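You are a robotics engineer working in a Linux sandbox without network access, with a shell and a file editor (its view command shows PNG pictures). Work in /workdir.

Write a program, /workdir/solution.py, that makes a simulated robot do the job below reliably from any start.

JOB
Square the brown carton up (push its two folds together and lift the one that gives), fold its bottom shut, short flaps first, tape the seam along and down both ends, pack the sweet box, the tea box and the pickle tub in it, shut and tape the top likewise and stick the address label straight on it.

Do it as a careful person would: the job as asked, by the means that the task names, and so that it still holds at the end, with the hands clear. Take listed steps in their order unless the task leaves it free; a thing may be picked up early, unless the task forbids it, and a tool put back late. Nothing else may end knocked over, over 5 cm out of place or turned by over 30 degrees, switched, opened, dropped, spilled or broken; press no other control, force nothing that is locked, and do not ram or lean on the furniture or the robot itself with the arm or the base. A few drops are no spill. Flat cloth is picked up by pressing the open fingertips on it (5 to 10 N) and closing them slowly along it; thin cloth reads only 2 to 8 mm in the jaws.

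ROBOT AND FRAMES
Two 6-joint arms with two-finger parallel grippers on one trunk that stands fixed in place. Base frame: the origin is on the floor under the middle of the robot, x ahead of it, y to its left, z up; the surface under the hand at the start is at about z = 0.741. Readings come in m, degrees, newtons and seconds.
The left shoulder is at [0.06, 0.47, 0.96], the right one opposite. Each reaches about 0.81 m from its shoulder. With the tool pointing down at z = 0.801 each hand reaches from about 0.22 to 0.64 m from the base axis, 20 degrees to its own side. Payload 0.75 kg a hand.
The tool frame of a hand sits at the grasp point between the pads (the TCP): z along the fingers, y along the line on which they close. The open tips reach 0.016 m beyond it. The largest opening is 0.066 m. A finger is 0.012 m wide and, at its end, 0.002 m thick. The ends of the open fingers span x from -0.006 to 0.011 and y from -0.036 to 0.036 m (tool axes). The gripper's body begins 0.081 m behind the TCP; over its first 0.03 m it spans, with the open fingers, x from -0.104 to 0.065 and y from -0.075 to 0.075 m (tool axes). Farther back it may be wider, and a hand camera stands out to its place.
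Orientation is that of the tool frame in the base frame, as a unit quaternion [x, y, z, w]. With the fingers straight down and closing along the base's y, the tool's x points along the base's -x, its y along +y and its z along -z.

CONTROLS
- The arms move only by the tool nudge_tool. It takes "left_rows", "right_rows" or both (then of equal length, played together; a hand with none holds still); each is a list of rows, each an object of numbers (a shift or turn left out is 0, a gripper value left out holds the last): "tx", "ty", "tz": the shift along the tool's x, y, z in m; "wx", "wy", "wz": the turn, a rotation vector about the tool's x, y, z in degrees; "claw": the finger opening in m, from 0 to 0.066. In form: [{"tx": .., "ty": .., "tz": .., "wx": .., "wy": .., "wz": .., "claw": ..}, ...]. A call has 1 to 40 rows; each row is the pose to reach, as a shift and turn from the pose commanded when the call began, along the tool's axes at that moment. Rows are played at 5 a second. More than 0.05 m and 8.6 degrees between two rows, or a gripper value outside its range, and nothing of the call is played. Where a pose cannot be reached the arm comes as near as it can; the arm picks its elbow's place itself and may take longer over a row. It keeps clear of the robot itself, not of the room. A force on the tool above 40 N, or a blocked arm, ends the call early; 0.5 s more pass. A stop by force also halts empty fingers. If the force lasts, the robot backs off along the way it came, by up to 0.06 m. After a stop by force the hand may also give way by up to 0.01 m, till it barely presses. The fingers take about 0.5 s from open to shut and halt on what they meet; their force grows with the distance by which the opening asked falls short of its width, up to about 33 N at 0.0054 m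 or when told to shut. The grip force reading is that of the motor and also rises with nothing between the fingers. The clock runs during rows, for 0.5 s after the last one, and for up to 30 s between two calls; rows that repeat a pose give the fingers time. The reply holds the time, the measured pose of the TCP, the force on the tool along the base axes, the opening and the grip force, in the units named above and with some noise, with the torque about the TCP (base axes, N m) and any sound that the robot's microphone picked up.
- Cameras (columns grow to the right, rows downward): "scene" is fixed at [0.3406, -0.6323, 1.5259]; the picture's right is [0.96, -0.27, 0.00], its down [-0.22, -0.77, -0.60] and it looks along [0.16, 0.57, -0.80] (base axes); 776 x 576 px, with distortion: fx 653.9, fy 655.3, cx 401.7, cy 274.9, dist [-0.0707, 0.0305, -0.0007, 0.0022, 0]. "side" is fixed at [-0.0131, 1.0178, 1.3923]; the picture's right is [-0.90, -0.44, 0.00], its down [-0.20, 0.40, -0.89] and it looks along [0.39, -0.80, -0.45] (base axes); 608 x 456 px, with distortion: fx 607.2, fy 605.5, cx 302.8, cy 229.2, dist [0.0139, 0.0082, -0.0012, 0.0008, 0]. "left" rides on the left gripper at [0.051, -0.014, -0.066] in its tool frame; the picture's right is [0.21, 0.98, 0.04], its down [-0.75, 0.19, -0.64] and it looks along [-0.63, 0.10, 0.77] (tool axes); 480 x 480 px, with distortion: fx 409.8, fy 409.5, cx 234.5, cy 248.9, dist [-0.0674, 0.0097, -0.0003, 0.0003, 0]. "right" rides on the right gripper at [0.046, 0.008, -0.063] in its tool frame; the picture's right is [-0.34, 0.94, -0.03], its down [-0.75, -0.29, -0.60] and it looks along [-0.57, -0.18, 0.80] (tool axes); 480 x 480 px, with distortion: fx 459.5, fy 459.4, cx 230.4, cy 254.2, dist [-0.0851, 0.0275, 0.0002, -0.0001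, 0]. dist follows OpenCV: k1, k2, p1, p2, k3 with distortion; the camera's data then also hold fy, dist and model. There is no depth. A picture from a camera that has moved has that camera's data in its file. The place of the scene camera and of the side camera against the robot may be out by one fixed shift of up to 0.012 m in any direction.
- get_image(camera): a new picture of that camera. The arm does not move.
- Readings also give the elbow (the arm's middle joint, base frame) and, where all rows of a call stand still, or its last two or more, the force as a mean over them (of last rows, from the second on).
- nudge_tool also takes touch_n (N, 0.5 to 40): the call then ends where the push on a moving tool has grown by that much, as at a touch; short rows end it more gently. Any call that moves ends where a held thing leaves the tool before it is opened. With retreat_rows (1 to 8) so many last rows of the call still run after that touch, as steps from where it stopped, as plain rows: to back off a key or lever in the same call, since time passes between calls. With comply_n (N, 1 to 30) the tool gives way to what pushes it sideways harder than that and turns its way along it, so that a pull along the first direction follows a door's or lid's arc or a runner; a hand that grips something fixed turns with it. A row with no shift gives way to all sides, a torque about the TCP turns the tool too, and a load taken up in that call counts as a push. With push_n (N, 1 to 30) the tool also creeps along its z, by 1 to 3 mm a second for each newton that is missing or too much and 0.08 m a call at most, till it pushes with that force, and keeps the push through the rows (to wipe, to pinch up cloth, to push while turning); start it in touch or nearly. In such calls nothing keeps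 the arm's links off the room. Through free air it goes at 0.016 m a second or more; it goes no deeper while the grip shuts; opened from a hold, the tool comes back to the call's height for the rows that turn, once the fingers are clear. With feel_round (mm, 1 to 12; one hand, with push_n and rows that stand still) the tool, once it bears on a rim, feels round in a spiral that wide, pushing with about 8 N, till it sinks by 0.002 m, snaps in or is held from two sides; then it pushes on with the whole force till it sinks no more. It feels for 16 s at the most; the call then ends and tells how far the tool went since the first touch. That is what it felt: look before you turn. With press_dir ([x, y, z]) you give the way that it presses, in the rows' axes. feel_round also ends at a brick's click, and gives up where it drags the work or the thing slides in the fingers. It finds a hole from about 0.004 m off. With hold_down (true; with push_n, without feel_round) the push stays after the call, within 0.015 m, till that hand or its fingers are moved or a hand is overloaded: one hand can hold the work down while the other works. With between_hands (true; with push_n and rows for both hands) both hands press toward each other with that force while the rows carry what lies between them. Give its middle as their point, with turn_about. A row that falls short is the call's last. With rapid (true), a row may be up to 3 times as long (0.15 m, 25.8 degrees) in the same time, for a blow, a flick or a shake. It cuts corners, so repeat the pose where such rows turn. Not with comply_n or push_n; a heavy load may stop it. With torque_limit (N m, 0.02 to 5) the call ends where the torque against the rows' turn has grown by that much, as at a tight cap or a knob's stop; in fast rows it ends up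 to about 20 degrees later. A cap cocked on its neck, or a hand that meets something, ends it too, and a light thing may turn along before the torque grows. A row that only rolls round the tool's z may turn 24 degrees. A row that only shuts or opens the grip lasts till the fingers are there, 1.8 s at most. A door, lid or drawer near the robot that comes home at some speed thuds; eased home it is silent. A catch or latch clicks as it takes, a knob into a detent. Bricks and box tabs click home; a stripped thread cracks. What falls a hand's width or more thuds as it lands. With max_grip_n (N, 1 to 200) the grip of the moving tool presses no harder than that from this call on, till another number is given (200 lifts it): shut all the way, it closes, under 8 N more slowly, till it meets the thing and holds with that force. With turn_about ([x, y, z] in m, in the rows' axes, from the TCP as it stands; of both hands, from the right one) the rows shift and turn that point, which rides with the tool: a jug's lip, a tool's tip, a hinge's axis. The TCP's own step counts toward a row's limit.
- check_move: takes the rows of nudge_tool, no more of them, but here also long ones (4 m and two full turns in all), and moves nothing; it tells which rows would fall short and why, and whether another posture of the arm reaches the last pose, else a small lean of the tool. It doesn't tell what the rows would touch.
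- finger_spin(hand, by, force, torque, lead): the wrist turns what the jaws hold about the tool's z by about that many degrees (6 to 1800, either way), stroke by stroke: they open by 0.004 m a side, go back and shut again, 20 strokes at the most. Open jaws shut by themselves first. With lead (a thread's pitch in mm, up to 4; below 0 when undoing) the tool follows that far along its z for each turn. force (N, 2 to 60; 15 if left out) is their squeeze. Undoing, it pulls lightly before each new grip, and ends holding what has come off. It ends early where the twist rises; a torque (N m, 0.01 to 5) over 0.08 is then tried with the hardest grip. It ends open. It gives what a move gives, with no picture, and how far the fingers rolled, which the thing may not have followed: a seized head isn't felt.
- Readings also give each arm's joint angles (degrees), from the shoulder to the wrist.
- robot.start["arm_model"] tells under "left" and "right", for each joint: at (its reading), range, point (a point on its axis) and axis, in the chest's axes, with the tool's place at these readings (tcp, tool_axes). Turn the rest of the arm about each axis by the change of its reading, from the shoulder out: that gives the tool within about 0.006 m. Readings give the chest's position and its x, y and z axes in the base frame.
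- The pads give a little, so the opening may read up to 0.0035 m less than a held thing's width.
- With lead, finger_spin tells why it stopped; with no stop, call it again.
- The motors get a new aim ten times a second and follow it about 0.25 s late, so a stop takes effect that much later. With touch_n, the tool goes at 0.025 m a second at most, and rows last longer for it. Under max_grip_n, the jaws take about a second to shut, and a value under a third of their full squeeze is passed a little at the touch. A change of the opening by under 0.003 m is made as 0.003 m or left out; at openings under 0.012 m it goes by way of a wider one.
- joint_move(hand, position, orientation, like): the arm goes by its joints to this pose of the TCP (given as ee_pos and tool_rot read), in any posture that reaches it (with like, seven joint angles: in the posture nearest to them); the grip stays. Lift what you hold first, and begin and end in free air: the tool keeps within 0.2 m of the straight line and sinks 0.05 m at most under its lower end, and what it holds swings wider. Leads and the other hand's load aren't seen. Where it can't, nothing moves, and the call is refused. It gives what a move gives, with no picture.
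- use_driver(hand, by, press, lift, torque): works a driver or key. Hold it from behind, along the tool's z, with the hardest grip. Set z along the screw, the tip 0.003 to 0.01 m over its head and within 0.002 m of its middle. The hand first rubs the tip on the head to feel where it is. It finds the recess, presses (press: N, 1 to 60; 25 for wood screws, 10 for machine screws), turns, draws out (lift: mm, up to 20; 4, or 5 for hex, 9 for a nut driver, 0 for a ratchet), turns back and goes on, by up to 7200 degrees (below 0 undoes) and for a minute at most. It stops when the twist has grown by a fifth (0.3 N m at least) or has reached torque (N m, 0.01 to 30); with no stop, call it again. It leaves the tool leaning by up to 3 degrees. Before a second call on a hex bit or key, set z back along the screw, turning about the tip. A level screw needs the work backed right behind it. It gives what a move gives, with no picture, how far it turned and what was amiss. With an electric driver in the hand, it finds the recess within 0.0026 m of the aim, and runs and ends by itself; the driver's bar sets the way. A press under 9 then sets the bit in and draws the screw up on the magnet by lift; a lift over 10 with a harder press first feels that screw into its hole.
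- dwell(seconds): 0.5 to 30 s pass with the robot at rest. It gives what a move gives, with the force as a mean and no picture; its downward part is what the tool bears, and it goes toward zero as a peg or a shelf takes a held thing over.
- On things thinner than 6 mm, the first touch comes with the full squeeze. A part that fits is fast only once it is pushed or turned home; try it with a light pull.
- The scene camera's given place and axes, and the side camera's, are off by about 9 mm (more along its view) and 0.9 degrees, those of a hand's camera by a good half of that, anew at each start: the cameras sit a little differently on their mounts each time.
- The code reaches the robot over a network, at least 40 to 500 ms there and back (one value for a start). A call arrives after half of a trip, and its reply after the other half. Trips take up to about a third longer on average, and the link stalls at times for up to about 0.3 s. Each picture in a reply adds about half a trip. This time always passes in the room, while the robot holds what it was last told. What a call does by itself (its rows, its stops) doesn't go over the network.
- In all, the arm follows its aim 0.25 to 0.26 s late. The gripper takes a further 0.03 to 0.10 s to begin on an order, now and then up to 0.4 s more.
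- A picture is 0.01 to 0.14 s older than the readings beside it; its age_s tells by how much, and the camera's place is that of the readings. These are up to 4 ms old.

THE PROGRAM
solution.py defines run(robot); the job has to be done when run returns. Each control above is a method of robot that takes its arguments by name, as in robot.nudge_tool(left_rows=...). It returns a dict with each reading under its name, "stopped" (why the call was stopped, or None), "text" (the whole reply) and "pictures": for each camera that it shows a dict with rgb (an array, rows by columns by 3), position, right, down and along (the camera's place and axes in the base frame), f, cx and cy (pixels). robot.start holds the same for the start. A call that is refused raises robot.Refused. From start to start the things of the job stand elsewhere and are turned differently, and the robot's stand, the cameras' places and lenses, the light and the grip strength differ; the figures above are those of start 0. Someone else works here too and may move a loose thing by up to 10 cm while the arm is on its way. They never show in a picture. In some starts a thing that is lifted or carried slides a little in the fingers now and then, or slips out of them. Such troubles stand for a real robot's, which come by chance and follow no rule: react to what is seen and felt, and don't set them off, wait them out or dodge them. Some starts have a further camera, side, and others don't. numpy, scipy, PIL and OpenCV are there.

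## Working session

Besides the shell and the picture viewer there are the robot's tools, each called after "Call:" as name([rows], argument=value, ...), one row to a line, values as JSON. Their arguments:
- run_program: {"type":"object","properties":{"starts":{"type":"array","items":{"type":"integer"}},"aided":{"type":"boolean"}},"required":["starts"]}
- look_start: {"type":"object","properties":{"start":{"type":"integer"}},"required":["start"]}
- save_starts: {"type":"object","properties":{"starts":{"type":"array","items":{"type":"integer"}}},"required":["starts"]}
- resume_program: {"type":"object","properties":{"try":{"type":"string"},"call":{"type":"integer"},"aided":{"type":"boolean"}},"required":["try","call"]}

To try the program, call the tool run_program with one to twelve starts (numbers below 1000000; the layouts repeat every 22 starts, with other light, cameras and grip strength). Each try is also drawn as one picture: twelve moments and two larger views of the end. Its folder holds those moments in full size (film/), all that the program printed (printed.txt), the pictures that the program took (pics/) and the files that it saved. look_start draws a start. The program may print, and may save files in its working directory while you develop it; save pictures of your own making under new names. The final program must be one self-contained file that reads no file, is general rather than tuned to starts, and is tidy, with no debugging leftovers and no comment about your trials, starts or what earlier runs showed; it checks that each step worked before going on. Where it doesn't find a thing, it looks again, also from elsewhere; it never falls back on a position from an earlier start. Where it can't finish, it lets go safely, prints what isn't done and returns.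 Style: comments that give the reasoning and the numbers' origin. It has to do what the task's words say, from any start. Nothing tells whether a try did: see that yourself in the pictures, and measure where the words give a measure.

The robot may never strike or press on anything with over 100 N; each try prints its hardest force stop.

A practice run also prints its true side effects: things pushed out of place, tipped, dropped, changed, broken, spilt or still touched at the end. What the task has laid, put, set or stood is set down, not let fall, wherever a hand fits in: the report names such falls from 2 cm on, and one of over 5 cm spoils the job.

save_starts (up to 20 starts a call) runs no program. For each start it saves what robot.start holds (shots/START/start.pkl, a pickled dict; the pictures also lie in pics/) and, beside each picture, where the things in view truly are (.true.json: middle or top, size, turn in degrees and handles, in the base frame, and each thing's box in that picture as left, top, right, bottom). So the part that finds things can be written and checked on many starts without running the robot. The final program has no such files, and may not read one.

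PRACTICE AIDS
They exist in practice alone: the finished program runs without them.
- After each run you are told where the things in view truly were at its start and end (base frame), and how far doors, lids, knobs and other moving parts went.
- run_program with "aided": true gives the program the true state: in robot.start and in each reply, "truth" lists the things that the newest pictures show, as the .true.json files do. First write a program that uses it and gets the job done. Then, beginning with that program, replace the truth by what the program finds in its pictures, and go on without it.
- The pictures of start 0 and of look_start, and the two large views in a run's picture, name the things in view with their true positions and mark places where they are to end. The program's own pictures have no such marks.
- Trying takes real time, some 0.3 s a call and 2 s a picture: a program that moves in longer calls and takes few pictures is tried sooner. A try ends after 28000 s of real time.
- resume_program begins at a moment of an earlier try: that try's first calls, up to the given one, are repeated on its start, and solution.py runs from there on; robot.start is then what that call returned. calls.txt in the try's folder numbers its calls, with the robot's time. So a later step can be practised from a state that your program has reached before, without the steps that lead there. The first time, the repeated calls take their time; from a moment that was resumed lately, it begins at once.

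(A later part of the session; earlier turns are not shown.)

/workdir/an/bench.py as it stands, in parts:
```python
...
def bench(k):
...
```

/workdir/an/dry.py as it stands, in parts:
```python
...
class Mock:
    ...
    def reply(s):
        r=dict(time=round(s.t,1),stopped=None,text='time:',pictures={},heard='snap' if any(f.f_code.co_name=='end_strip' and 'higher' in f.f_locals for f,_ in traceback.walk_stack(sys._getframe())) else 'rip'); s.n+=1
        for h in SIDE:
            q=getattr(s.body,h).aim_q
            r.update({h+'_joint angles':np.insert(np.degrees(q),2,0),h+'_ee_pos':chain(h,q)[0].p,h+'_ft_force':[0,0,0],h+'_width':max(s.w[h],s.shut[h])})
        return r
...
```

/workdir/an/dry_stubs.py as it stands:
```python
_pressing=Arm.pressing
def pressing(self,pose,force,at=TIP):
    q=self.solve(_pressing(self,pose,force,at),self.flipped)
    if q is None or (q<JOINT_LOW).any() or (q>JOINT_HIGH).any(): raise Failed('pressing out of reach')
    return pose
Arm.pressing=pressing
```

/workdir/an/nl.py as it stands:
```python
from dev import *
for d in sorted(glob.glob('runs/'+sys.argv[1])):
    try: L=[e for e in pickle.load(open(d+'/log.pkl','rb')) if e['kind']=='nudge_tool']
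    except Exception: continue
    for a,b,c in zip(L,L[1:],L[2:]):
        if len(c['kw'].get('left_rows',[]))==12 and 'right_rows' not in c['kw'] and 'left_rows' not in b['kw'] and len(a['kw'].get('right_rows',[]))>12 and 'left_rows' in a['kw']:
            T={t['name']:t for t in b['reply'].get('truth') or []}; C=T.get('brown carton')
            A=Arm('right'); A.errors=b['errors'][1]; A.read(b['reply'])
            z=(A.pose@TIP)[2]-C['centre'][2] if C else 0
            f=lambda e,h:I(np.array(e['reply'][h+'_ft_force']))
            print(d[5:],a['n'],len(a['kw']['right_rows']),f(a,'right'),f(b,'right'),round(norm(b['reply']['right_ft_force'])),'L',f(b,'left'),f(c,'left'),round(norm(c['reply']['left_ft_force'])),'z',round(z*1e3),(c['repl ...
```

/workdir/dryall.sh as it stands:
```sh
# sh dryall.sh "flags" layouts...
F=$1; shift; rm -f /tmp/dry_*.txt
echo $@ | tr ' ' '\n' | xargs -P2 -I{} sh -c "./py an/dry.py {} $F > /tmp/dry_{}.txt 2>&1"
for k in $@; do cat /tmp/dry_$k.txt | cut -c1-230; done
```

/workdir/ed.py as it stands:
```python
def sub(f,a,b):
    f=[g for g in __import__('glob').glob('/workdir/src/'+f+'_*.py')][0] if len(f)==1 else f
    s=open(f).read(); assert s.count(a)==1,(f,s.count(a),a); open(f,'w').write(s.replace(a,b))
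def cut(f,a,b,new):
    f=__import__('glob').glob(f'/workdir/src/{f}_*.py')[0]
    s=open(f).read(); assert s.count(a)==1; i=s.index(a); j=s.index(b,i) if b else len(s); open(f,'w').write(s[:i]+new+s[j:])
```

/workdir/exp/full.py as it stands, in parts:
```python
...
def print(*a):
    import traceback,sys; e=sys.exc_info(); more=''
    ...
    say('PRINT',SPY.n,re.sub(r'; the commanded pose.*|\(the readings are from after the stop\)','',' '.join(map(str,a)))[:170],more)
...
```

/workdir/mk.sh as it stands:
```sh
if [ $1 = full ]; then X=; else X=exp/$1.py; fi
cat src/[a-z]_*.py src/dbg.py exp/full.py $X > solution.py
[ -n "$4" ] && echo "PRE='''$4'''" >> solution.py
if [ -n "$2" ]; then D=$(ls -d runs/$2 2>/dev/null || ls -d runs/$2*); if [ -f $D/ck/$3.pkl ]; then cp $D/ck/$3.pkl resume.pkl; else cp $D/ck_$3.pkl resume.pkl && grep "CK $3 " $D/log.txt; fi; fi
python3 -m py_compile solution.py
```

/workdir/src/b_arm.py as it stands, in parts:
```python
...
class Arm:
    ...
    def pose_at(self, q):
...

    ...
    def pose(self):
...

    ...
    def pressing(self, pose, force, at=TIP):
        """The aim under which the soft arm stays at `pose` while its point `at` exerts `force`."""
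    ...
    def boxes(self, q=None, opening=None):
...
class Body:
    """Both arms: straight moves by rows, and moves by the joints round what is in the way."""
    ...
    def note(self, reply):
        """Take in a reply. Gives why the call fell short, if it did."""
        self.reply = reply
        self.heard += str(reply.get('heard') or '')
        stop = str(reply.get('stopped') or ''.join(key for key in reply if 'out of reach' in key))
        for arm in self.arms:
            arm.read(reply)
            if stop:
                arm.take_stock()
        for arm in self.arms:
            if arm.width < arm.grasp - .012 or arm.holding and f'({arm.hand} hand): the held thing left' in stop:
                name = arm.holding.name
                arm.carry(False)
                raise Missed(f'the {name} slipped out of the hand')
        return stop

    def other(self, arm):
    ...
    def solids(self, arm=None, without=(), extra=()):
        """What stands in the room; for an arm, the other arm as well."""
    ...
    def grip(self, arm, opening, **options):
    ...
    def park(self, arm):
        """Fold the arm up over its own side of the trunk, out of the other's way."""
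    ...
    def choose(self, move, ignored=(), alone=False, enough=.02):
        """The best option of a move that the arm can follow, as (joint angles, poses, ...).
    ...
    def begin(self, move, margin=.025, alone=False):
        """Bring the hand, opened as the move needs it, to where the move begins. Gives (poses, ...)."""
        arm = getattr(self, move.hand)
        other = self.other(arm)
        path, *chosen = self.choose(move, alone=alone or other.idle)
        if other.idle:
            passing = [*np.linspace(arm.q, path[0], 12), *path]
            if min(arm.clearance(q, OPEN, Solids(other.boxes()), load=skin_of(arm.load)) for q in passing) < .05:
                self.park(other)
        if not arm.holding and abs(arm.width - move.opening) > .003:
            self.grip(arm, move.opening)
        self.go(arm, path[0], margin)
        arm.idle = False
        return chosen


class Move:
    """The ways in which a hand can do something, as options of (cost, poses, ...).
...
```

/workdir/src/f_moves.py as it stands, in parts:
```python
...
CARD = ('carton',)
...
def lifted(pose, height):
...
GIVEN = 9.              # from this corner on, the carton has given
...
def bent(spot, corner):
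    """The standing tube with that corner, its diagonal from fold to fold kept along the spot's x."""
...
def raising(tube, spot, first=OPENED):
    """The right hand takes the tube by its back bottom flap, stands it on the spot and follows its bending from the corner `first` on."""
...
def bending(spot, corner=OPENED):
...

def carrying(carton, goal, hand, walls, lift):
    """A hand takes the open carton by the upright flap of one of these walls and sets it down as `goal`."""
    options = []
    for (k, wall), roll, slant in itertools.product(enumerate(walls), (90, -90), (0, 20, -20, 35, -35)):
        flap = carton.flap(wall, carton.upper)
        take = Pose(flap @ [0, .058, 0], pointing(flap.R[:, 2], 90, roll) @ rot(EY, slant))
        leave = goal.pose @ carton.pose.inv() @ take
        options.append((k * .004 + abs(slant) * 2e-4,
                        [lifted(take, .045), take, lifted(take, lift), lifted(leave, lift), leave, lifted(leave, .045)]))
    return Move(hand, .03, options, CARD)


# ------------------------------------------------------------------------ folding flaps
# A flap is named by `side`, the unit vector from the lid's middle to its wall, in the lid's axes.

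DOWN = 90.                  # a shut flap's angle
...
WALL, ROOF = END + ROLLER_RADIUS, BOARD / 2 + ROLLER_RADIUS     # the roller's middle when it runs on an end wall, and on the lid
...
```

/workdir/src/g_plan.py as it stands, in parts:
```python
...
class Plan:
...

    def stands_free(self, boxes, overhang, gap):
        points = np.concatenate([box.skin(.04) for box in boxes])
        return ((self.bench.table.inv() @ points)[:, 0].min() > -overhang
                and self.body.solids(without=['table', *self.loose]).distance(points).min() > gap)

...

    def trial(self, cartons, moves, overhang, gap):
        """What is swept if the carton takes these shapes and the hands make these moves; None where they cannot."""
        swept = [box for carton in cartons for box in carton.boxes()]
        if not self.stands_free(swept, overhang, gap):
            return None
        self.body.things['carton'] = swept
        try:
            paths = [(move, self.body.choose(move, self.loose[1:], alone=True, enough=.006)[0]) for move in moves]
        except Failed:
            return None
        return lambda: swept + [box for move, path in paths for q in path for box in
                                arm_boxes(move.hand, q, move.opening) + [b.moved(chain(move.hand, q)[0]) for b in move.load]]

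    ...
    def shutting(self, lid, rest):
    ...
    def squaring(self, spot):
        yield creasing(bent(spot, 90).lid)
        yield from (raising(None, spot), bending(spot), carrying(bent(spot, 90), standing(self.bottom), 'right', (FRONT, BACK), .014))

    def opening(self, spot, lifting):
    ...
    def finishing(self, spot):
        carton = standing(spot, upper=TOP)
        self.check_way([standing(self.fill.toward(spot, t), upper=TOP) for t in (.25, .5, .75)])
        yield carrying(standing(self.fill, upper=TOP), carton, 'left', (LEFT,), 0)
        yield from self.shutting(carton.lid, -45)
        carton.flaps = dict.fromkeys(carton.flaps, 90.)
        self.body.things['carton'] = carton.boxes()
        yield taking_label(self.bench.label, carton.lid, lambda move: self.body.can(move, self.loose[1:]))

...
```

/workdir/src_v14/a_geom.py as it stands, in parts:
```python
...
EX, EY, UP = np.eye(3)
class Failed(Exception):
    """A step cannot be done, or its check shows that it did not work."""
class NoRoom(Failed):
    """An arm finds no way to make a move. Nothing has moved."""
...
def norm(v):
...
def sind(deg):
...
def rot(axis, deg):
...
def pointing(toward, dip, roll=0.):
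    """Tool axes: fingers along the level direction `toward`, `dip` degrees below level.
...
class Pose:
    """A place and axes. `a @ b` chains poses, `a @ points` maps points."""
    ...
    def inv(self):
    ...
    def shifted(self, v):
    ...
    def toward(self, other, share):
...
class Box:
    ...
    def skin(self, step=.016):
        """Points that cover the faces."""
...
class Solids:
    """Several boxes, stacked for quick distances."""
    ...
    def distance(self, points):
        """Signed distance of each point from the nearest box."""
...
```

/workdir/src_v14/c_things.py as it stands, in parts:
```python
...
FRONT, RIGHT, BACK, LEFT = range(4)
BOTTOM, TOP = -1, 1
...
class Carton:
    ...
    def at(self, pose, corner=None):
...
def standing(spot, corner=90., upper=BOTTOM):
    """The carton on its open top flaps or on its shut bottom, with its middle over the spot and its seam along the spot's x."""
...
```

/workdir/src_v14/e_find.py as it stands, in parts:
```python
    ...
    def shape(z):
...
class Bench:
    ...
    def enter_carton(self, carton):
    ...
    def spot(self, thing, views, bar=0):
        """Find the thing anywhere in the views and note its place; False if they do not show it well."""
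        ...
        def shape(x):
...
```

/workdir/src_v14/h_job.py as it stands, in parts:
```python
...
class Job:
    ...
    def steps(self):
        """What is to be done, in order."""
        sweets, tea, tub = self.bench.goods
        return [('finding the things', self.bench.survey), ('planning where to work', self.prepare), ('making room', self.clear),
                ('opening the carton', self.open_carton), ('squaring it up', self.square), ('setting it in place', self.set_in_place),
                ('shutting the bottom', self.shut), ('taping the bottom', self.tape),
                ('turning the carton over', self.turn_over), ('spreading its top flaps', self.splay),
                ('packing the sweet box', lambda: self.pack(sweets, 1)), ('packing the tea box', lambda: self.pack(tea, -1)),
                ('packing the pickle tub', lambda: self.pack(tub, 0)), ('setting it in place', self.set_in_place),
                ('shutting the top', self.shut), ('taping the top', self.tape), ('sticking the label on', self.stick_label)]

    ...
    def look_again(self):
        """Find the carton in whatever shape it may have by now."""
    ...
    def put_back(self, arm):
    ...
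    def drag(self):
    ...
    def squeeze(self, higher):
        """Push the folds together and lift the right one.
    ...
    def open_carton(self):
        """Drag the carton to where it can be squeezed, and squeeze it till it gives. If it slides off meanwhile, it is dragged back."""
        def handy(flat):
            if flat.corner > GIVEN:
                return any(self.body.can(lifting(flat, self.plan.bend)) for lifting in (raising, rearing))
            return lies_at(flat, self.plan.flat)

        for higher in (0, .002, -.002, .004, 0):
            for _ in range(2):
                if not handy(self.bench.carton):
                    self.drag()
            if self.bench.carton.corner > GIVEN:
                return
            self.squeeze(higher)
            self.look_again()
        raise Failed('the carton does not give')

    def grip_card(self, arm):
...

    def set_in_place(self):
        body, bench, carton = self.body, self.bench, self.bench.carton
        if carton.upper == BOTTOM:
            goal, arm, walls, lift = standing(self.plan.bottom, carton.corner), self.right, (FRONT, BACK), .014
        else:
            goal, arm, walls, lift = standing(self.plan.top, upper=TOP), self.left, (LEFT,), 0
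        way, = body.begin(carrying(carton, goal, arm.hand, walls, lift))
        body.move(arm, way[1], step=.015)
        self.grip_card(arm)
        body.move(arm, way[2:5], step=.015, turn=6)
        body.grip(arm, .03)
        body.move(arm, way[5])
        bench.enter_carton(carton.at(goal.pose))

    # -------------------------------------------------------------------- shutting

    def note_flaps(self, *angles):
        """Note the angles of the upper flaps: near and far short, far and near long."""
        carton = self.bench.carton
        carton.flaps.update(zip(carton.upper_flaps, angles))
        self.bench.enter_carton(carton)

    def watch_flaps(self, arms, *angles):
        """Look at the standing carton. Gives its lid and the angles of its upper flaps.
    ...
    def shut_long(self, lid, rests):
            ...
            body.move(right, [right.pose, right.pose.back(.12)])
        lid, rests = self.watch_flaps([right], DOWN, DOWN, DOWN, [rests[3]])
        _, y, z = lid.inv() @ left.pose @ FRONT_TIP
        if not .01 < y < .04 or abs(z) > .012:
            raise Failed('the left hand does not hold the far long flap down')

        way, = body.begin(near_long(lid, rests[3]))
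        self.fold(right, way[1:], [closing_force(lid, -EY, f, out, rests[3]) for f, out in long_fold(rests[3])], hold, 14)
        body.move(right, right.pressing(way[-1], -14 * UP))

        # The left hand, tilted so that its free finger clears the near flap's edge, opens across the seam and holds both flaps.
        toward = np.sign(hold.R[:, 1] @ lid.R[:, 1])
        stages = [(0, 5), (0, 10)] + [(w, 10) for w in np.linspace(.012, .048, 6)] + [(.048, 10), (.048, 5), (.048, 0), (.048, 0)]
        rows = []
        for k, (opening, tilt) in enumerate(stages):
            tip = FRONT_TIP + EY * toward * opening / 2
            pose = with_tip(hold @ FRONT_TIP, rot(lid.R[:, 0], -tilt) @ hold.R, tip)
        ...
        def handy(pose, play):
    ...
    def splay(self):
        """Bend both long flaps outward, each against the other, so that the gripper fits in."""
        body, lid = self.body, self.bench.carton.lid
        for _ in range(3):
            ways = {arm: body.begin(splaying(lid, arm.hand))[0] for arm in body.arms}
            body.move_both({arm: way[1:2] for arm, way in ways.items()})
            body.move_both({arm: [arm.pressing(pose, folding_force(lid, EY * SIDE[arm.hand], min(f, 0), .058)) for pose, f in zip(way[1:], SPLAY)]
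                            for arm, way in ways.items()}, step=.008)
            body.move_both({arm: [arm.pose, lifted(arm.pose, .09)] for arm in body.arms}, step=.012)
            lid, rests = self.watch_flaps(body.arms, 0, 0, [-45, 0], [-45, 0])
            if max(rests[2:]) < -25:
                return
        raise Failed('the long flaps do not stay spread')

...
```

```bash
cd /workdir && cat > /tmp/e1.py <<'E'
from ed import sub, cut
# tiny shortfalls
sub('b','''        stop = str(reply.get('stopped') or ''.join(key for key in reply if 'out of reach' in key))
''','''        stop = str(reply.get('stopped') or '')
        # Less than this is within what the soft joints give anyway.
        if any(float(m) > .008 or float(deg) > 5 for m, deg in re.findall(r'short by ([\\d.]+) m and ([\\d.]+) degrees', reply.get('text', ''))):
            stop = stop or 'out of reach'
''')
sub('b','''        path, *chosen = self.choose(move, alone=alone or other.idle)
''','''        try:
            path, *chosen = self.choose(move, alone=alone or other.idle)
        except NoRoom:
            # The shapes that stand for the arm and the things are some millimetres too large.
            move.least -= .007
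            path, *chosen = self.choose(move, alone=alone or other.idle)
''')
cut('f','def carrying(','\n\n# ------------------------------------------------------------------------ folding flaps','''def travelling(carton, goal, swerve):
    """The standing carton on its way to be `goal`. It turns about its middle, whose way bulges that far toward the robot."""
    start, end = (Pose(c.middle, c.pose.R) for c in (carton, goal))
    return [carton.at(start.toward(end, t).shifted(-swerve * sind(180 * t) * EX) @ start.inv() @ carton.pose) for t in np.linspace(0, 1, 7)]


def carrying(stages):
    """A hand takes the open carton through its stages by an upright flap. The tube is lifted; on its taped bottom the carton slides."""
    carton, options = stages[0], []
    hand, walls, lift = ('right', (FRONT, BACK), .014) if carton.upper == BOTTOM else ('left', (LEFT,), 0)
    for (k, wall), roll, slant in itertools.product(enumerate(walls), (90, -90), (0, 20, -20, 35, -35)):
        flap = carton.flap(wall, carton.upper)
        hold = carton.pose.inv() @ Pose(flap @ [0, .058, 0], pointing(flap.R[:, 2], 90, roll) @ rot(EY, slant))
        take, *_, leave = way = [stage.pose @ hold for stage in stages]
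        options.append((k * .004 + abs(slant) * 2e-4, [lifted(take, .045), take, *(lifted(pose, lift) for pose in way), leave, lifted(leave, .045)]))
    return Move(hand, .03, options, CARD)
''')
cut('g','    def stands_free(','    def trial(','''    def room_for(self, boxes):
        return self.body.solids(without=['table', *self.loose]).distance(np.concatenate([box.skin(.04) for box in boxes])).min()

    def stands_free(self, boxes, overhang, gap):
        return min((self.bench.table.inv() @ box.skin(.04))[:, 0].min() for box in boxes) > -overhang and self.room_for(boxes) > gap

    def check_way(self, shapes):
        if not all(self.room_for(shape.boxes()) > .008 for shape in shapes[::-1]):
            raise NoRoom('something is in the way of the carton')
        return shapes

    def passage(self, carton, spot):
        """The standing carton's way to the spot. It swerves only if it gains room by that."""
        ways = [travelling(carton, standing(spot, carton.corner, carton.upper), swerve) for swerve in (0, .015, .03, .045)]
        return max(ways, key=lambda way: min(self.room_for([box for shape in way for box in shape.boxes()]), .025))

''')
sub('g','''        yield from (raising(None, spot), bending(spot), carrying(bent(spot, 90), standing(self.bottom), 'right', (FRONT, BACK), .014))
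''','''        yield from (raising(None, spot), bending(spot))
        yield carrying(self.check_way(self.passage(bent(spot, 90), self.bottom)))
''')
sub('g','''        self.check_way([standing(self.fill.toward(spot, t), upper=TOP) for t in (.25, .5, .75)])
        yield carrying(standing(self.fill, upper=TOP), carton, 'left', (LEFT,), 0)
        yield from self.shutting(carton.lid, -45)
''','''        yield from self.shutting(carton.lid, -45)
        yield carrying(self.check_way(self.passage(standing(self.fill, upper=TOP), spot)))
''')
cut('h','    def set_in_place(self):','    # -------------------------------------------------------------------- shutting','''    def set_in_place(self, spot):
        body, stages = self.body, self.plan.passage(self.bench.carton, spot)
        move = carrying(stages)
        arm = getattr(self, move.hand)
        (_, take, *way, away), = body.begin(move)
        body.move(arm, take, step=.015)
        self.grip_card(arm)
        body.move(arm, way, step=.015, turn=6)
        body.grip(arm, .03)
        body.move(arm, away)
        self.bench.enter_carton(stages[-1])

''')
sub('h','''        sweets, tea, tub = self.bench.goods
        return [('finding the things', self.bench.survey), ('planning where to work', self.prepare), ('making room', self.clear),
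                ('opening the carton', self.open_carton), ('squaring it up', self.square), ('setting it in place', self.set_in_place),
''','''        (sweets, tea, tub), plan = self.bench.goods, self.plan
        return [('finding the things', self.bench.survey), ('planning where to work', self.prepare), ('making room', self.clear),
                ('opening the carton', self.open_carton), ('squaring it up', self.square), ('setting it in place', lambda: self.set_in_place(plan.bottom)),
''')
sub('h',"('setting it in place', self.set_in_place),","('setting it in place again', lambda: self.set_in_place(plan.top)),")
sub('h','''        body, lid = self.body, self.bench.carton.lid
        for _ in range(3):
            ways = {arm: body.begin(splaying''','''        def keep_in_place():
            if norm((self.bench.carton.middle - self.plan.fill.p)[:2]) > .02:
                self.left.idle = self.right.idle = True
                with suppress(NoRoom):
                    self.set_in_place(self.plan.fill)

        body = self.body
        keep_in_place()
        for _ in range(3):
            lid = self.bench.carton.lid
            ways = {arm: body.begin(splaying''')
sub('h','''            lid, rests = self.watch_flaps(body.arms, 0, 0, [-45, 0], [-45, 0])
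''','''            _, rests = self.watch_flaps(body.arms, 0, 0, [-45, -25, -8], [-45, -25, -8])
            keep_in_place()
''')
sub('h','''        for higher in (0, .002, -.002, .004, 0):
            for _ in range(2):
                if not handy(self.bench.carton):
                    self.drag()
            if self.bench.carton.corner > GIVEN:
                return
            self.squeeze(higher)
            self.look_again()
        raise Failed('the carton does not give')
''','''        heights = [-.002, -.0035, 0, -.002, .002]
        while True:
            for _ in range(2):
                if not handy(self.bench.carton):
                    self.drag()
            if self.bench.carton.corner > GIVEN:
                return
            if not heights:
                raise Failed('the carton does not give')
            self.squeeze(heights.pop(0))
            self.look_again()
''')
sub('h','body.move(right, right.pressing(way[-1], -14 * UP))','body.move(right, right.pressing(way[-1], -11 * UP))')
E
./py /tmp/e1.py && ./py an/nl.py '080*' | head -30; sed -n '/^def near_long/,/^def [a-z_]*(/p;/^def closing_force/,/^def [a-z_]*(/p;/^def rolling/,/^def spanning/p' src/f_moves.py; cat an/dry.py
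```

```text
080_start47 253 26 [-10,-11,23] [-7,-7,25] 27 L [-5,6,24] [-6,16,27] 32 z 59 
080_start47 513 29 [-13,-14,26] [-12,-14,30] 35 L [-5,5,23] [-6,15,30] 34 z 59 
080_start48 303 27 [-8,-6,22] [-6,-5,25] 26 L [-5,9,19] [-7,17,26] 32 z 58 
080_start48 541 29 [-12,-14,25] [-13,-14,30] 36 L [-4,3,20] [-7,13,28] 32 z 58 
080_start49 215 26 [-7,-6,19] [-4,-5,24] 25 L [-3,3,20] [-7,16,26] 32 z 57 
080_start49 450 29 [-10,-12,24] [-10,-13,28] 32 L [-6,8,20] [-6,15,30] 34 z 57 
080_start52 432 26 [-5,-8,21] [-4,-7,23] 24 L [-4,6,23] [-5,14,26] 30 z 58 
080_start53 227 27 [-8,-6,18] [-5,-3,24] 24 L [-6,8,20] [-6,15,26] 31 z 58 
080_start53 466 29 [-13,-14,25] [-13,-13,29] 34 L [-5,5,21] [-6,12,28] 31 z 58 
080_start55 279 26 [1,1,17] [-1,-1,19] 19 L [-1,3,17] [-4,12,24] 27 z 57 
080_start55 513 29 [-2,-3,16] [-4,-2,22] 23 L [-5,6,20] [-6,18,29] 35 z 57 
080_start57 311 27 [-7,-6,21] [-6,-5,23] 24 L [-4,4,23] [-9,16,27] 32 z 56 
080_start57 572 29 [-9,-10,22] [-12,-11,26] 31 L [-5,6,21] [-8,15,29] 34 z 56 
080_start59 262 26 [-9,-9,21] [-8,-9,25] 28 L [-5,8,22] [-6,16,28] 33 z 56 
080_start64 257 26 [-6,-8,22] [-5,-4,25] 26 L [-5,6,21] [-5,18,26] 32 z 58 
080_start65 291 26 [-8,-6,20] [-8,-6,24] 26 L [-5,7,23] [-8,17,28] 34 z 57 
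080_start65 541 29 [-11,-11,22] [-9,-10,27] 30 L [-5,6,23] [-5,16,29] 34 z 57 
080_start68 230 26 [-8,-9,23] [-4,-6,27] 28 L [-3,5,24] [-6,18,27] 33 z 56 
080_start68 466 29 [-6,-9,26] [-7,-8,28] 30 L [-4,7,20] [-6,20,29] 35 z 57 
080_start74 353 26 [-6,-6,20] [-4,-4,23] 24 L [-3,6,20] [-6,15,27] 31 z 59 
def closing_force(lid, side, angle, out, rest):
    """The same for a push from outside, which meets the flap only where that stands."""
    return folding_force(lid, side, max(angle, rest), out, rest)


def creasing(lid):
def near_long(lid, rest):
    """The hand swerves as the flap goes down, so that its rail passes that of the left hand."""
    options = []
    for along, dip, swerve in itertools.product((-.035, -.015), (55, 49, 60), (26, 14)):
        way = [with_tip(on_flap(lid, -EY, f, out, along) - lid.R[:, 1] * np.interp(f, [-45, 0], [.006, 0]),
                        lid.R @ pointing(heading(90 + np.interp(f, [-20, 70], [0, swerve])), np.interp(f, [-45, 0, 90], [35, dip - 8, dip])))
               for f, out in long_fold(rest)]
        options.append((along * .2 + abs(dip - 55) * 2e-4 - swerve * 3e-4, [way[0].shifted(-.022 * lid.R[:, 1]), *way]))
    return Move('right', 0., options, CARD)


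SPLAY = np.arange(20, -81, -10.)


def splayed(spot):
def rolling(lid, x, z, slope):
    """The hand's pose with the roller at (x, z) over the seam. At slope 0 the gun points along the seam, at 90 down."""
    R = axes_zx(-lid.R[:, 1], lid.R @ [cosd(slope), 0, -sind(slope)])
    # The tape sticks only within 15 mm of the seam. Till it has run on the lid for a while, the gun hangs so in the jaws
    # that the roller is 9 mm too far left; and under the push on the far wall, the soft wrist swings it 6 mm farther.
    return Pose(lid @ [x, np.interp(x, [-.07, .03, END, WALL], [-.002, -.009, -.009, -.015]), z] - R @ ROLLER, R) @ GUN_HOLD


def taping(lid, gun):
    """`far` and `near` are the gun's slopes low on the end walls. On the near one, the blade cuts from about 30 degrees on."""
    options = [((108 - far) * 4e-4 + near * 1.5e-3, [rolling(lid, *at) for at in (
        (WALL + .016, HOVER[1] + .005, 84), (WALL + .02, -TAIL - .006, far), (WALL, -TAIL, far), (WALL, 0, far), (WALL, ROOF + .012, 90), (END, ROOF, 85), (.04, ROOF, 85),
        (-.078, ROOF, 60), (-END, ROOF, 38), (-WALL, 0, near - 5), (-WALL, -.038, near), (-WALL, -.038, 55), (-WALL - .03, -.035, 55))], far, near)
        for far in (108, 100, 94) for near in (19, 22, 25)]
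    return Move('right', .022, options, CARD, load=gun.boxes(GUN_HOLD.inv()))


def spanning(lid):
"""kinematic dry run of the whole job on layouts, perception stubbed: ./py an/dry.py 0 1 2"""
import dev
from dev import *
from an.bench import bench
import traceback

class Mock:
    class Refused(Exception): pass
    def __init__(s):
        s.start=shot(0); s.q={h:np.radians(np.delete(s.start[h+'_joint angles'],2)) for h in SIDE}; s.w={h:OPEN for h in SIDE}; s.t=1; s.n=0; s.shut={h:0 for h in SIDE}
    def reply(s):
        r=dict(time=round(s.t,1),stopped=None,text='time:',pictures={},heard='snap' if any(f.f_code.co_name=='end_strip' and 'higher' in f.f_locals for f,_ in traceback.walk_stack(sys._getframe())) else 'rip'); s.n+=1
        for h in SIDE:
            q=getattr(s.body,h).aim_q
            r.update({h+'_joint angles':np.insert(np.degrees(q),2,0),h+'_ee_pos':chain(h,q)[0].p,h+'_ft_force':[0,0,0],h+'_width':max(s.w[h],s.shut[h])})
        return r
    def nudge_tool(s,**k):
        for h in SIDE:
            o=last=chain(h,s.q[h])[0]
            for r in k.get(h+'_rows',[]):
                v=np.array([r[x] for x in ROW_KEYS]); p=o@Pose(v[:3],from_vec(np.radians(v[3:])))
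                if 'claw' in r:
                    s.w[h]=r['claw']; s.shut[h]=0
                    if r['claw']==0:
                        f=sys._getframe()
                        while f.f_code.co_name in('nudge_tool','play','move','grip','grip_card'): f=f.f_back
                        n=f.f_code.co_name; s.shut[h]=f.f_locals['width'] if n=='grasp' else 0 if n in('begin','wring','shut_long') else .0034
                assert norm(p.p-last.p)<.05 and p.angle_to(last)<8.6,('row too long',norm(p.p-last.p),p.angle_to(last)); last=p
                q=inverse(h,p,s.q[h][4]<0); s.q[h]=s.q[h] if q is None else q
        s.t+=.8+.2*len(k.get('left_rows') or k['right_rows']); return s.reply()
    def joint_move(s,hand,position,orientation,like):
        s.q[hand]=inverse(hand,Pose(position,Rotation.from_quat(orientation).as_matrix()),like[5]<0); s.t+=2.5; return s.reply()
    def dwell(s,seconds): s.t+=seconds; return s.reply()
def track(self,views,shift=.015,corners=None,flaps=None):
    last=self.carton; c=last.at(last.pose,(84 if corners==(12,92) else np.mean(corners)) if corners else None)
    if corners and corners[0]>30: c.pose=c.pose.shifted(level(last.middle-c.middle))
    c.flaps.update({k:v[0] for k,v in (flaps or {}).items()})
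    return self.enter_carton(c)
Bench.track=track; Sight.picture=lambda *a:None; _t=Bench.taped
BARE=[]
Bench.shows_bare=lambda *a:bool(BARE and BARE.pop()); Bench.find_roller=lambda s,v,g:g+([0,.008,-.01] if '-r' in sys.argv else 0)
_tape=Job.tape
def tape(s): BARE[:]=[1,1]*('-r' in sys.argv); _tape(s)
Job.tape=tape; Sight.share=lambda *a:1; Bench.patches=lambda s,g,*a:[(0,0,g.pose.p)]; Job.tacked=False; Job.slip=np.zeros(3); Job.label_manner=None; Bench.confirm=lambda *a:True; Bench.spot=lambda *a:True; Bench.survey=lambda s:None; Sight.picture=lambda *a:None; Sight.overview=lambda *a:[]
exec(open('/workdir/an/dry_stubs.py').read())
def dry(k):
    b,B=bench(k); R=b.robot=Mock(); R.body=b; job=Job.__new__(Job); job.body=b; job.bench=B; job.left,job.right=b.arms; job.plan=Plan(B)
    out=[]; t0=time.time(); f=f'/tmp/plan{k}.pkl'
    try:
        for j,(name,step) in enumerate(job.steps()):
            t=R.t
            if j==1 and '-c' in sys.argv and os.path.exists(f):
                job.plan.__dict__.update(unp(f))
            else: step()
            if j==1: pickle.dump({a:v for a,v in job.plan.__dict__.items() if a not in('bench','body','swept')},open(f,'wb'))
            out.append(f'{R.t-t:.0f}')
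        print(k,'OK',' '.join(f'{n} {I([*s.p[:2]*1e3,azimuth(s.R[:,0])])}' for n,s in vars(job.plan).items() if isinstance(s,Pose)),f'| t={R.t:.0f} n={R.n} cpu={time.time()-t0:.0f}',flush=True)
    except Exception as e:
        tb=[x for x in traceback.extract_tb(e.__traceback__)][1:]; L=dev._src.split('\n')
        print(k,'FAIL',j,name,repr(e),'>'.join(x.name for x in tb if x.name in Job.__dict__),[L[x.lineno-1].strip()[:110] for x in tb if x.filename=='src' and x.name in Job.__dict__][-1:] if isinstance(e,Failed) else L[tb[-1].lineno-1],flush=True)
    return job
if __name__=='__main__':
    for k in [int(a) for a in sys.argv[1:] if a[0]!='-']: dry(k)
```

```bash
cd /workdir && cat > /tmp/e2.py <<'E'
from ed import sub, cut
sub('h','body.move(right, right.pressing(way[-1], -11 * UP))','body.move(right, right.pressing(way[-1], -10 * UP))')
sub('b','''        for count, growth in ((0, .12),''','''        def cost(way):
            """What is carried may slip anywhere, so it is best kept low over the table."""
            path = [start, *way, goal]
            fall = Solids(self.things['table']).distance(np.array([arm.pose_at(q).p for q in path])).max() if arm.holding else 0
            return np.linalg.norm(np.diff(path, axis=0) * lever, axis=1).sum() + 3 * fall

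        for count, growth in ((0, .12),''')
sub('b','''sorted(ways, key=lambda w: np.linalg.norm(np.diff([start, *w, goal], axis=0) * lever, axis=1).sum()):''','sorted(ways, key=cost):')
sub('h','''            body.park(left)
        self.put_back(right)
''','''            body.park(left)
        if whole:
            # Back along the seam: from the near end the joints would swing the gun high and wide.
            with suppress(OutOfReach):
                self.roll((-WALL - .045, ROOF + .04, 55, 0, 0), (0, ROOF + .04, 70, 0, 0), (WALL, ROOF + .04, 85, 0, 0), step=.025)
        self.put_back(right)
''')
E
./py /tmp/e2.py; cat >> an/dry_stubs.py <<'E'

if '-g' in sys.argv:
    _route=Body.route
    def route(s,arm,goal,margin):
        w=_route(s,arm,goal,margin)
        if arm.holding:
            P=[arm.q,*w,goal]; pts=np.array([arm.pose_at(q).p for a,b in zip(P,P[1:]) for q in np.linspace(a,b,8)])
            T=s.things['table'][0]; loc=T.pose.inv()@pts
            print(f'{arm.holding.name[:4]}:{len(w)}/{(loc[:,2].max()-T.half[2])*100:.0f}/{(loc[:,0].min()+T.half[0])*100:.0f}',end=' ')
        return w
    Body.route=route
E
sed -i 's/cut -c1-230/cut -c1-330/' dryall.sh; time sh dryall.sh "-g" $(seq 0 21)
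```

```text
swee:0/10/23 tea :2/26/32 tape:1/40/32 tape:1/41/32 swee:1/24/26 tea :1/24/27 pick:1/25/29 tape:1/33/32 tape:1/34/32 addr:0/22/32 0 OK bottom [433,-60,-32] bend [433,-60,-65] flat [473,-160,-72] fill [393,20,-10] top [433,-40,-25] | t=874 n=393 cpu=27
tea :1/14/21 tape:0/40/36 tape:0/41/36 swee:2/39/10 tea :1/26/24 pick:1/24/26 tape:0/33/36 tape:0/34/36 addr:0/22/29 1 OK bottom [400,-60,-25] bend [400,-80,-65] flat [420,-166,-72] fill [360,-40,5] top [400,-40,-25] | t=817 n=363 cpu=20
swee:0/11/19 tea :1/15/32 tape:1/40/43 tape:1/41/42 swee:1/26/26 tea :1/27/22 pick:1/33/24 tape:1/33/42 tape:1/34/41 addr:0/22/29 2 OK bottom [400,-100,-25] bend [360,-60,-58] flat [400,-180,-64] fill [340,-40,5] top [400,-100,-32] | t=869 n=390 cpu=44
pick:0/11/19 tape:1/40/28 tape:1/41/28 swee:1/30/30 tea :1/24/26 pick:1/26/28 tape:1/33/28 tape:1/34/28 addr:0/22/29 3 OK bottom [400,-60,-25] bend [400,-60,-65] flat [420,-120,-72] fill [380,-20,5] top [400,-40,-25] | t=872 n=390 cpu=23
swee:2/23/24 tea :1/21/25 pick:2/17/33 tape:1/40/46 tape:1/41/45 swee:1/25/33 tea :1/24/30 pick:1/27/31 tape:1/33/47 tape:1/34/46 addr:0/22/32 4 OK bottom [434,-60,-32] bend [454,-60,-65] flat [494,-160,-72] fill [414,20,5] top [434,-40,-25] | t=914 n=413 cpu=25
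swee:1/16/24 tape:1/40/37 tape:1/41/37 swee:1/27/30 tea :1/25/27 pick:1/23/29 tape:1/33/37 tape:1/34/37 addr:1/22/32 5 OK bottom [406,-60,-25] bend [426,-60,-65] flat [466,-120,-72] fill [386,0,-2] top [426,-40,-25] | t=848 n=378 cpu=30
swee:1/16/25 tea :1/17/27 pick:0/11/19 tape:1/41/42 tape:0/41/42 swee:1/26/28 tea :1/25/24 pick:1/30/20 tape:1/33/42 tape:0/34/42 addr:0/22/29 6 OK bottom [400,-60,-25] bend [400,-60,-65] flat [440,-160,-72] fill [360,-20,-2] top [400,-40,-25] | t=898 n=406 cpu=26
tea :0/11/21 pick:1/14/18 swee:0/10/16 swee:1/14/16 tape:1/40/28 tape:1/41/28 swee:1/24/16 tea :1/37/22 pick:1/24/21 tape:1/33/28 tape:1/34/28 addr:0/24/30 7 OK bottom [400,-60,-25] bend [380,-120,-72] flat [420,-180,-72] fill [340,-40,-2] top [400,-80,-25] | t=944 n=433 cpu=59
swee:0/11/24 tea :1/18/28 pick:1/25/11 tape:1/40/19 tape:1/46/19 swee:1/30/28 tea :1/24/24 pick:1/25/26 tape:0/33/19 tape:0/34/19 addr:1/22/24 8 OK bottom [340,-40,-18] bend [360,-60,-65] flat [360,-120,-87] fill [360,40,-18] top [340,-160,-55] | t=955 n=432 cpu=89
swee:1/15/29 tea :1/15/28 tape:2/45/46 tape:0/41/46 swee:1/26/33 tea :1/32/28 pick:1/24/31 tape:2/33/46 tape:0/34/46 addr:0/22/34 9 OK bottom [449,-100,-32] bend [449,-60,-65] flat [512,-184,-87] fill [409,20,5] top [449,-40,-32] | t=860 n=384 cpu=24
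swee:0/10/24 tea :0/11/37 pick:0/11/36 tape:1/40/48 tape:1/46/47 swee:1/24/27 tea :1/25/30 pick:1/26/32 tape:1/33/48 tape:1/34/47 addr:0/22/35 10 OK bottom [458,-100,-32] bend [458,-60,-65] flat [466,-194,-70] fill [418,20,5] top [458,-40,-32] | t=892 n=405 cpu=43
swee:0/10/23 tea :1/34/32 pick:1/13/34 tape:0/40/18 tape:1/41/18 swee:1/25/30 tea :1/25/26 pick:1/30/28 tape:1/33/18 tape:1/34/18 addr:0/22/27 11 OK bottom [360,-60,-25] bend [400,-60,-65] flat [420,-180,-72] fill [380,-20,5] top [380,-140,-25] | t=928 n=420 cpu=36
swee:0/10/36 tea :0/11/52 pick:0/11/26 tape:1/40/45 tape:1/41/45 swee:1/24/28 tea :1/30/28 pick:1/23/29 tape:1/33/45 tape:1/34/45 addr:0/22/33 12 OK bottom [432,-60,-32] bend [432,-60,-65] flat [492,-140,-72] fill [392,20,-2] top [432,-40,-25] | t=888 n=403 cpu=21
swee:0/10/28 pick:0/11/28 tape:1/40/36 tape:1/41/36 swee:1/24/30 tea :1/29/28 pick:1/26/30 tape:1/33/36 tape:1/34/36 addr:0/22/36 13 OK bottom [441,-80,-32] bend [461,-60,-65] flat [481,-160,-72] fill [401,20,-2] top [461,-40,-32] | t=865 n=389 cpu=32
tea :0/11/19 pick:1/19/16 tape:1/40/42 tape:1/41/42 swee:1/25/29 tea :1/36/19 pick:1/27/28 tape:1/33/43 tape:1/34/42 addr:0/22/29 14 OK bottom [400,-60,-25] bend [400,-60,-65] flat [440,-120,-72] fill [380,-20,5] top [400,-40,-25] | t=878 n=394 cpu=21
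swee:1/18/24 tea :1/17/19 tape:1/40/28 tape:1/41/28 swee:1/27/28 tea :1/27/24 pick:1/25/26 tape:1/33/28 tape:1/34/28 addr:0/22/29 15 OK bottom [400,-60,-25] bend [380,-100,-65] flat [420,-160,-57] fill [360,-20,-10] top [400,-40,-25] | t=899 n=405 cpu=58
swee:0/10/21 tea :0/11/22 pick:1/16/27 tape:1/40/43 tape:0/41/42 swee:1/30/20 tea :1/24/24 pick:1/27/26 tape:1/33/43 tape:0/34/42 addr:0/22/29 16 OK bottom [400,-60,-25] bend [400,-80,-65] flat [440,-160,-72] fill [360,-40,5] top [400,-40,-25] | t=917 n=417 cpu=20
tea :1/16/32 pick:0/11/19 tape:1/40/37 tape:1/41/37 swee:1/25/29 tea :1/25/25 pick:1/24/24 tape:1/33/37 tape:1/34/37 addr:0/22/30 17 OK bottom [388,-60,-25] bend [408,-60,-65] flat [448,-120,-72] fill [368,-20,-2] top [408,-40,-25] | t=876 n=393 cpu=17
swee:1/14/31 pick:0/11/23 tape:1/40/33 tape:1/41/33 swee:1/25/30 tea :1/24/26 pick:1/25/28 tape:1/33/33 tape:1/35/33 addr:0/22/29 18 OK bottom [400,-60,-25] bend [380,-60,-65] flat [440,-20,-72] fill [380,-20,5] top [400,-40,-25] | t=877 n=393 cpu=28
swee:0/11/31 pick:1/16/17 tape:1/40/44 tape:1/41/43 swee:1/25/30 tea :1/25/23 pick:1/26/28 tape:1/33/45 tape:1/34/44 addr:0/22/31 19 OK bottom [419,-60,-32] bend [419,-60,-65] flat [459,-140,-72] fill [379,0,-2] top [419,-40,-25] | t=870 n=391 cpu=22
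swee:0/10/25 tea :1/18/25 pick:0/11/37 tape:1/40/21 tape:1/41/21 swee:1/26/24 tea :1/24/23 pick:1/24/23 tape:1/33/21 tape:1/34/21 addr:0/23/30 20 OK bottom [340,-60,-18] bend [380,-60,-58] flat [420,-220,-72] fill [340,-20,-2] top [400,-140,-32] | t=897 n=404 cpu=89
swee:0/10/28 tea :1/15/32 pick:1/11/31 tape:1/40/24 tape:1/41/24 swee:1/24/30 tea :1/25/26 pick:1/27/28 tape:1/33/24 tape:1/34/24 addr:0/22/29 21 OK bottom [400,-60,-25] bend [400,-60,-65] flat [420,-140,-72] fill [380,-20,5] top [400,-40,-25] | t=928 n=421 cpu=18
real	7m3.035s
user	12m56.915s
sys	0m1.097s
```

```bash
cd /workdir && cp -r src src_v15 && rm -f resume.pkl && sh mk.sh full
cat sm.sh
```

```text
# sh sm.sh RUN [n]: summary: notable lines + last n lines of failed starts
for d in $(ls -d runs/$1* | sort -V); do echo "# $d $(grep '^--' $d/log.txt | tail -1)"; grep "^PRINT\|^WHY\|^EXC\|snap, \|stopped\|thud\|crack\|False" $d/log.txt | sed 's/; the commanded pose.*//; s/(the readings are from after the stop)//' | grep -v "^spot #\|^confirm #" | cut -c1-${2:-230}; done
```

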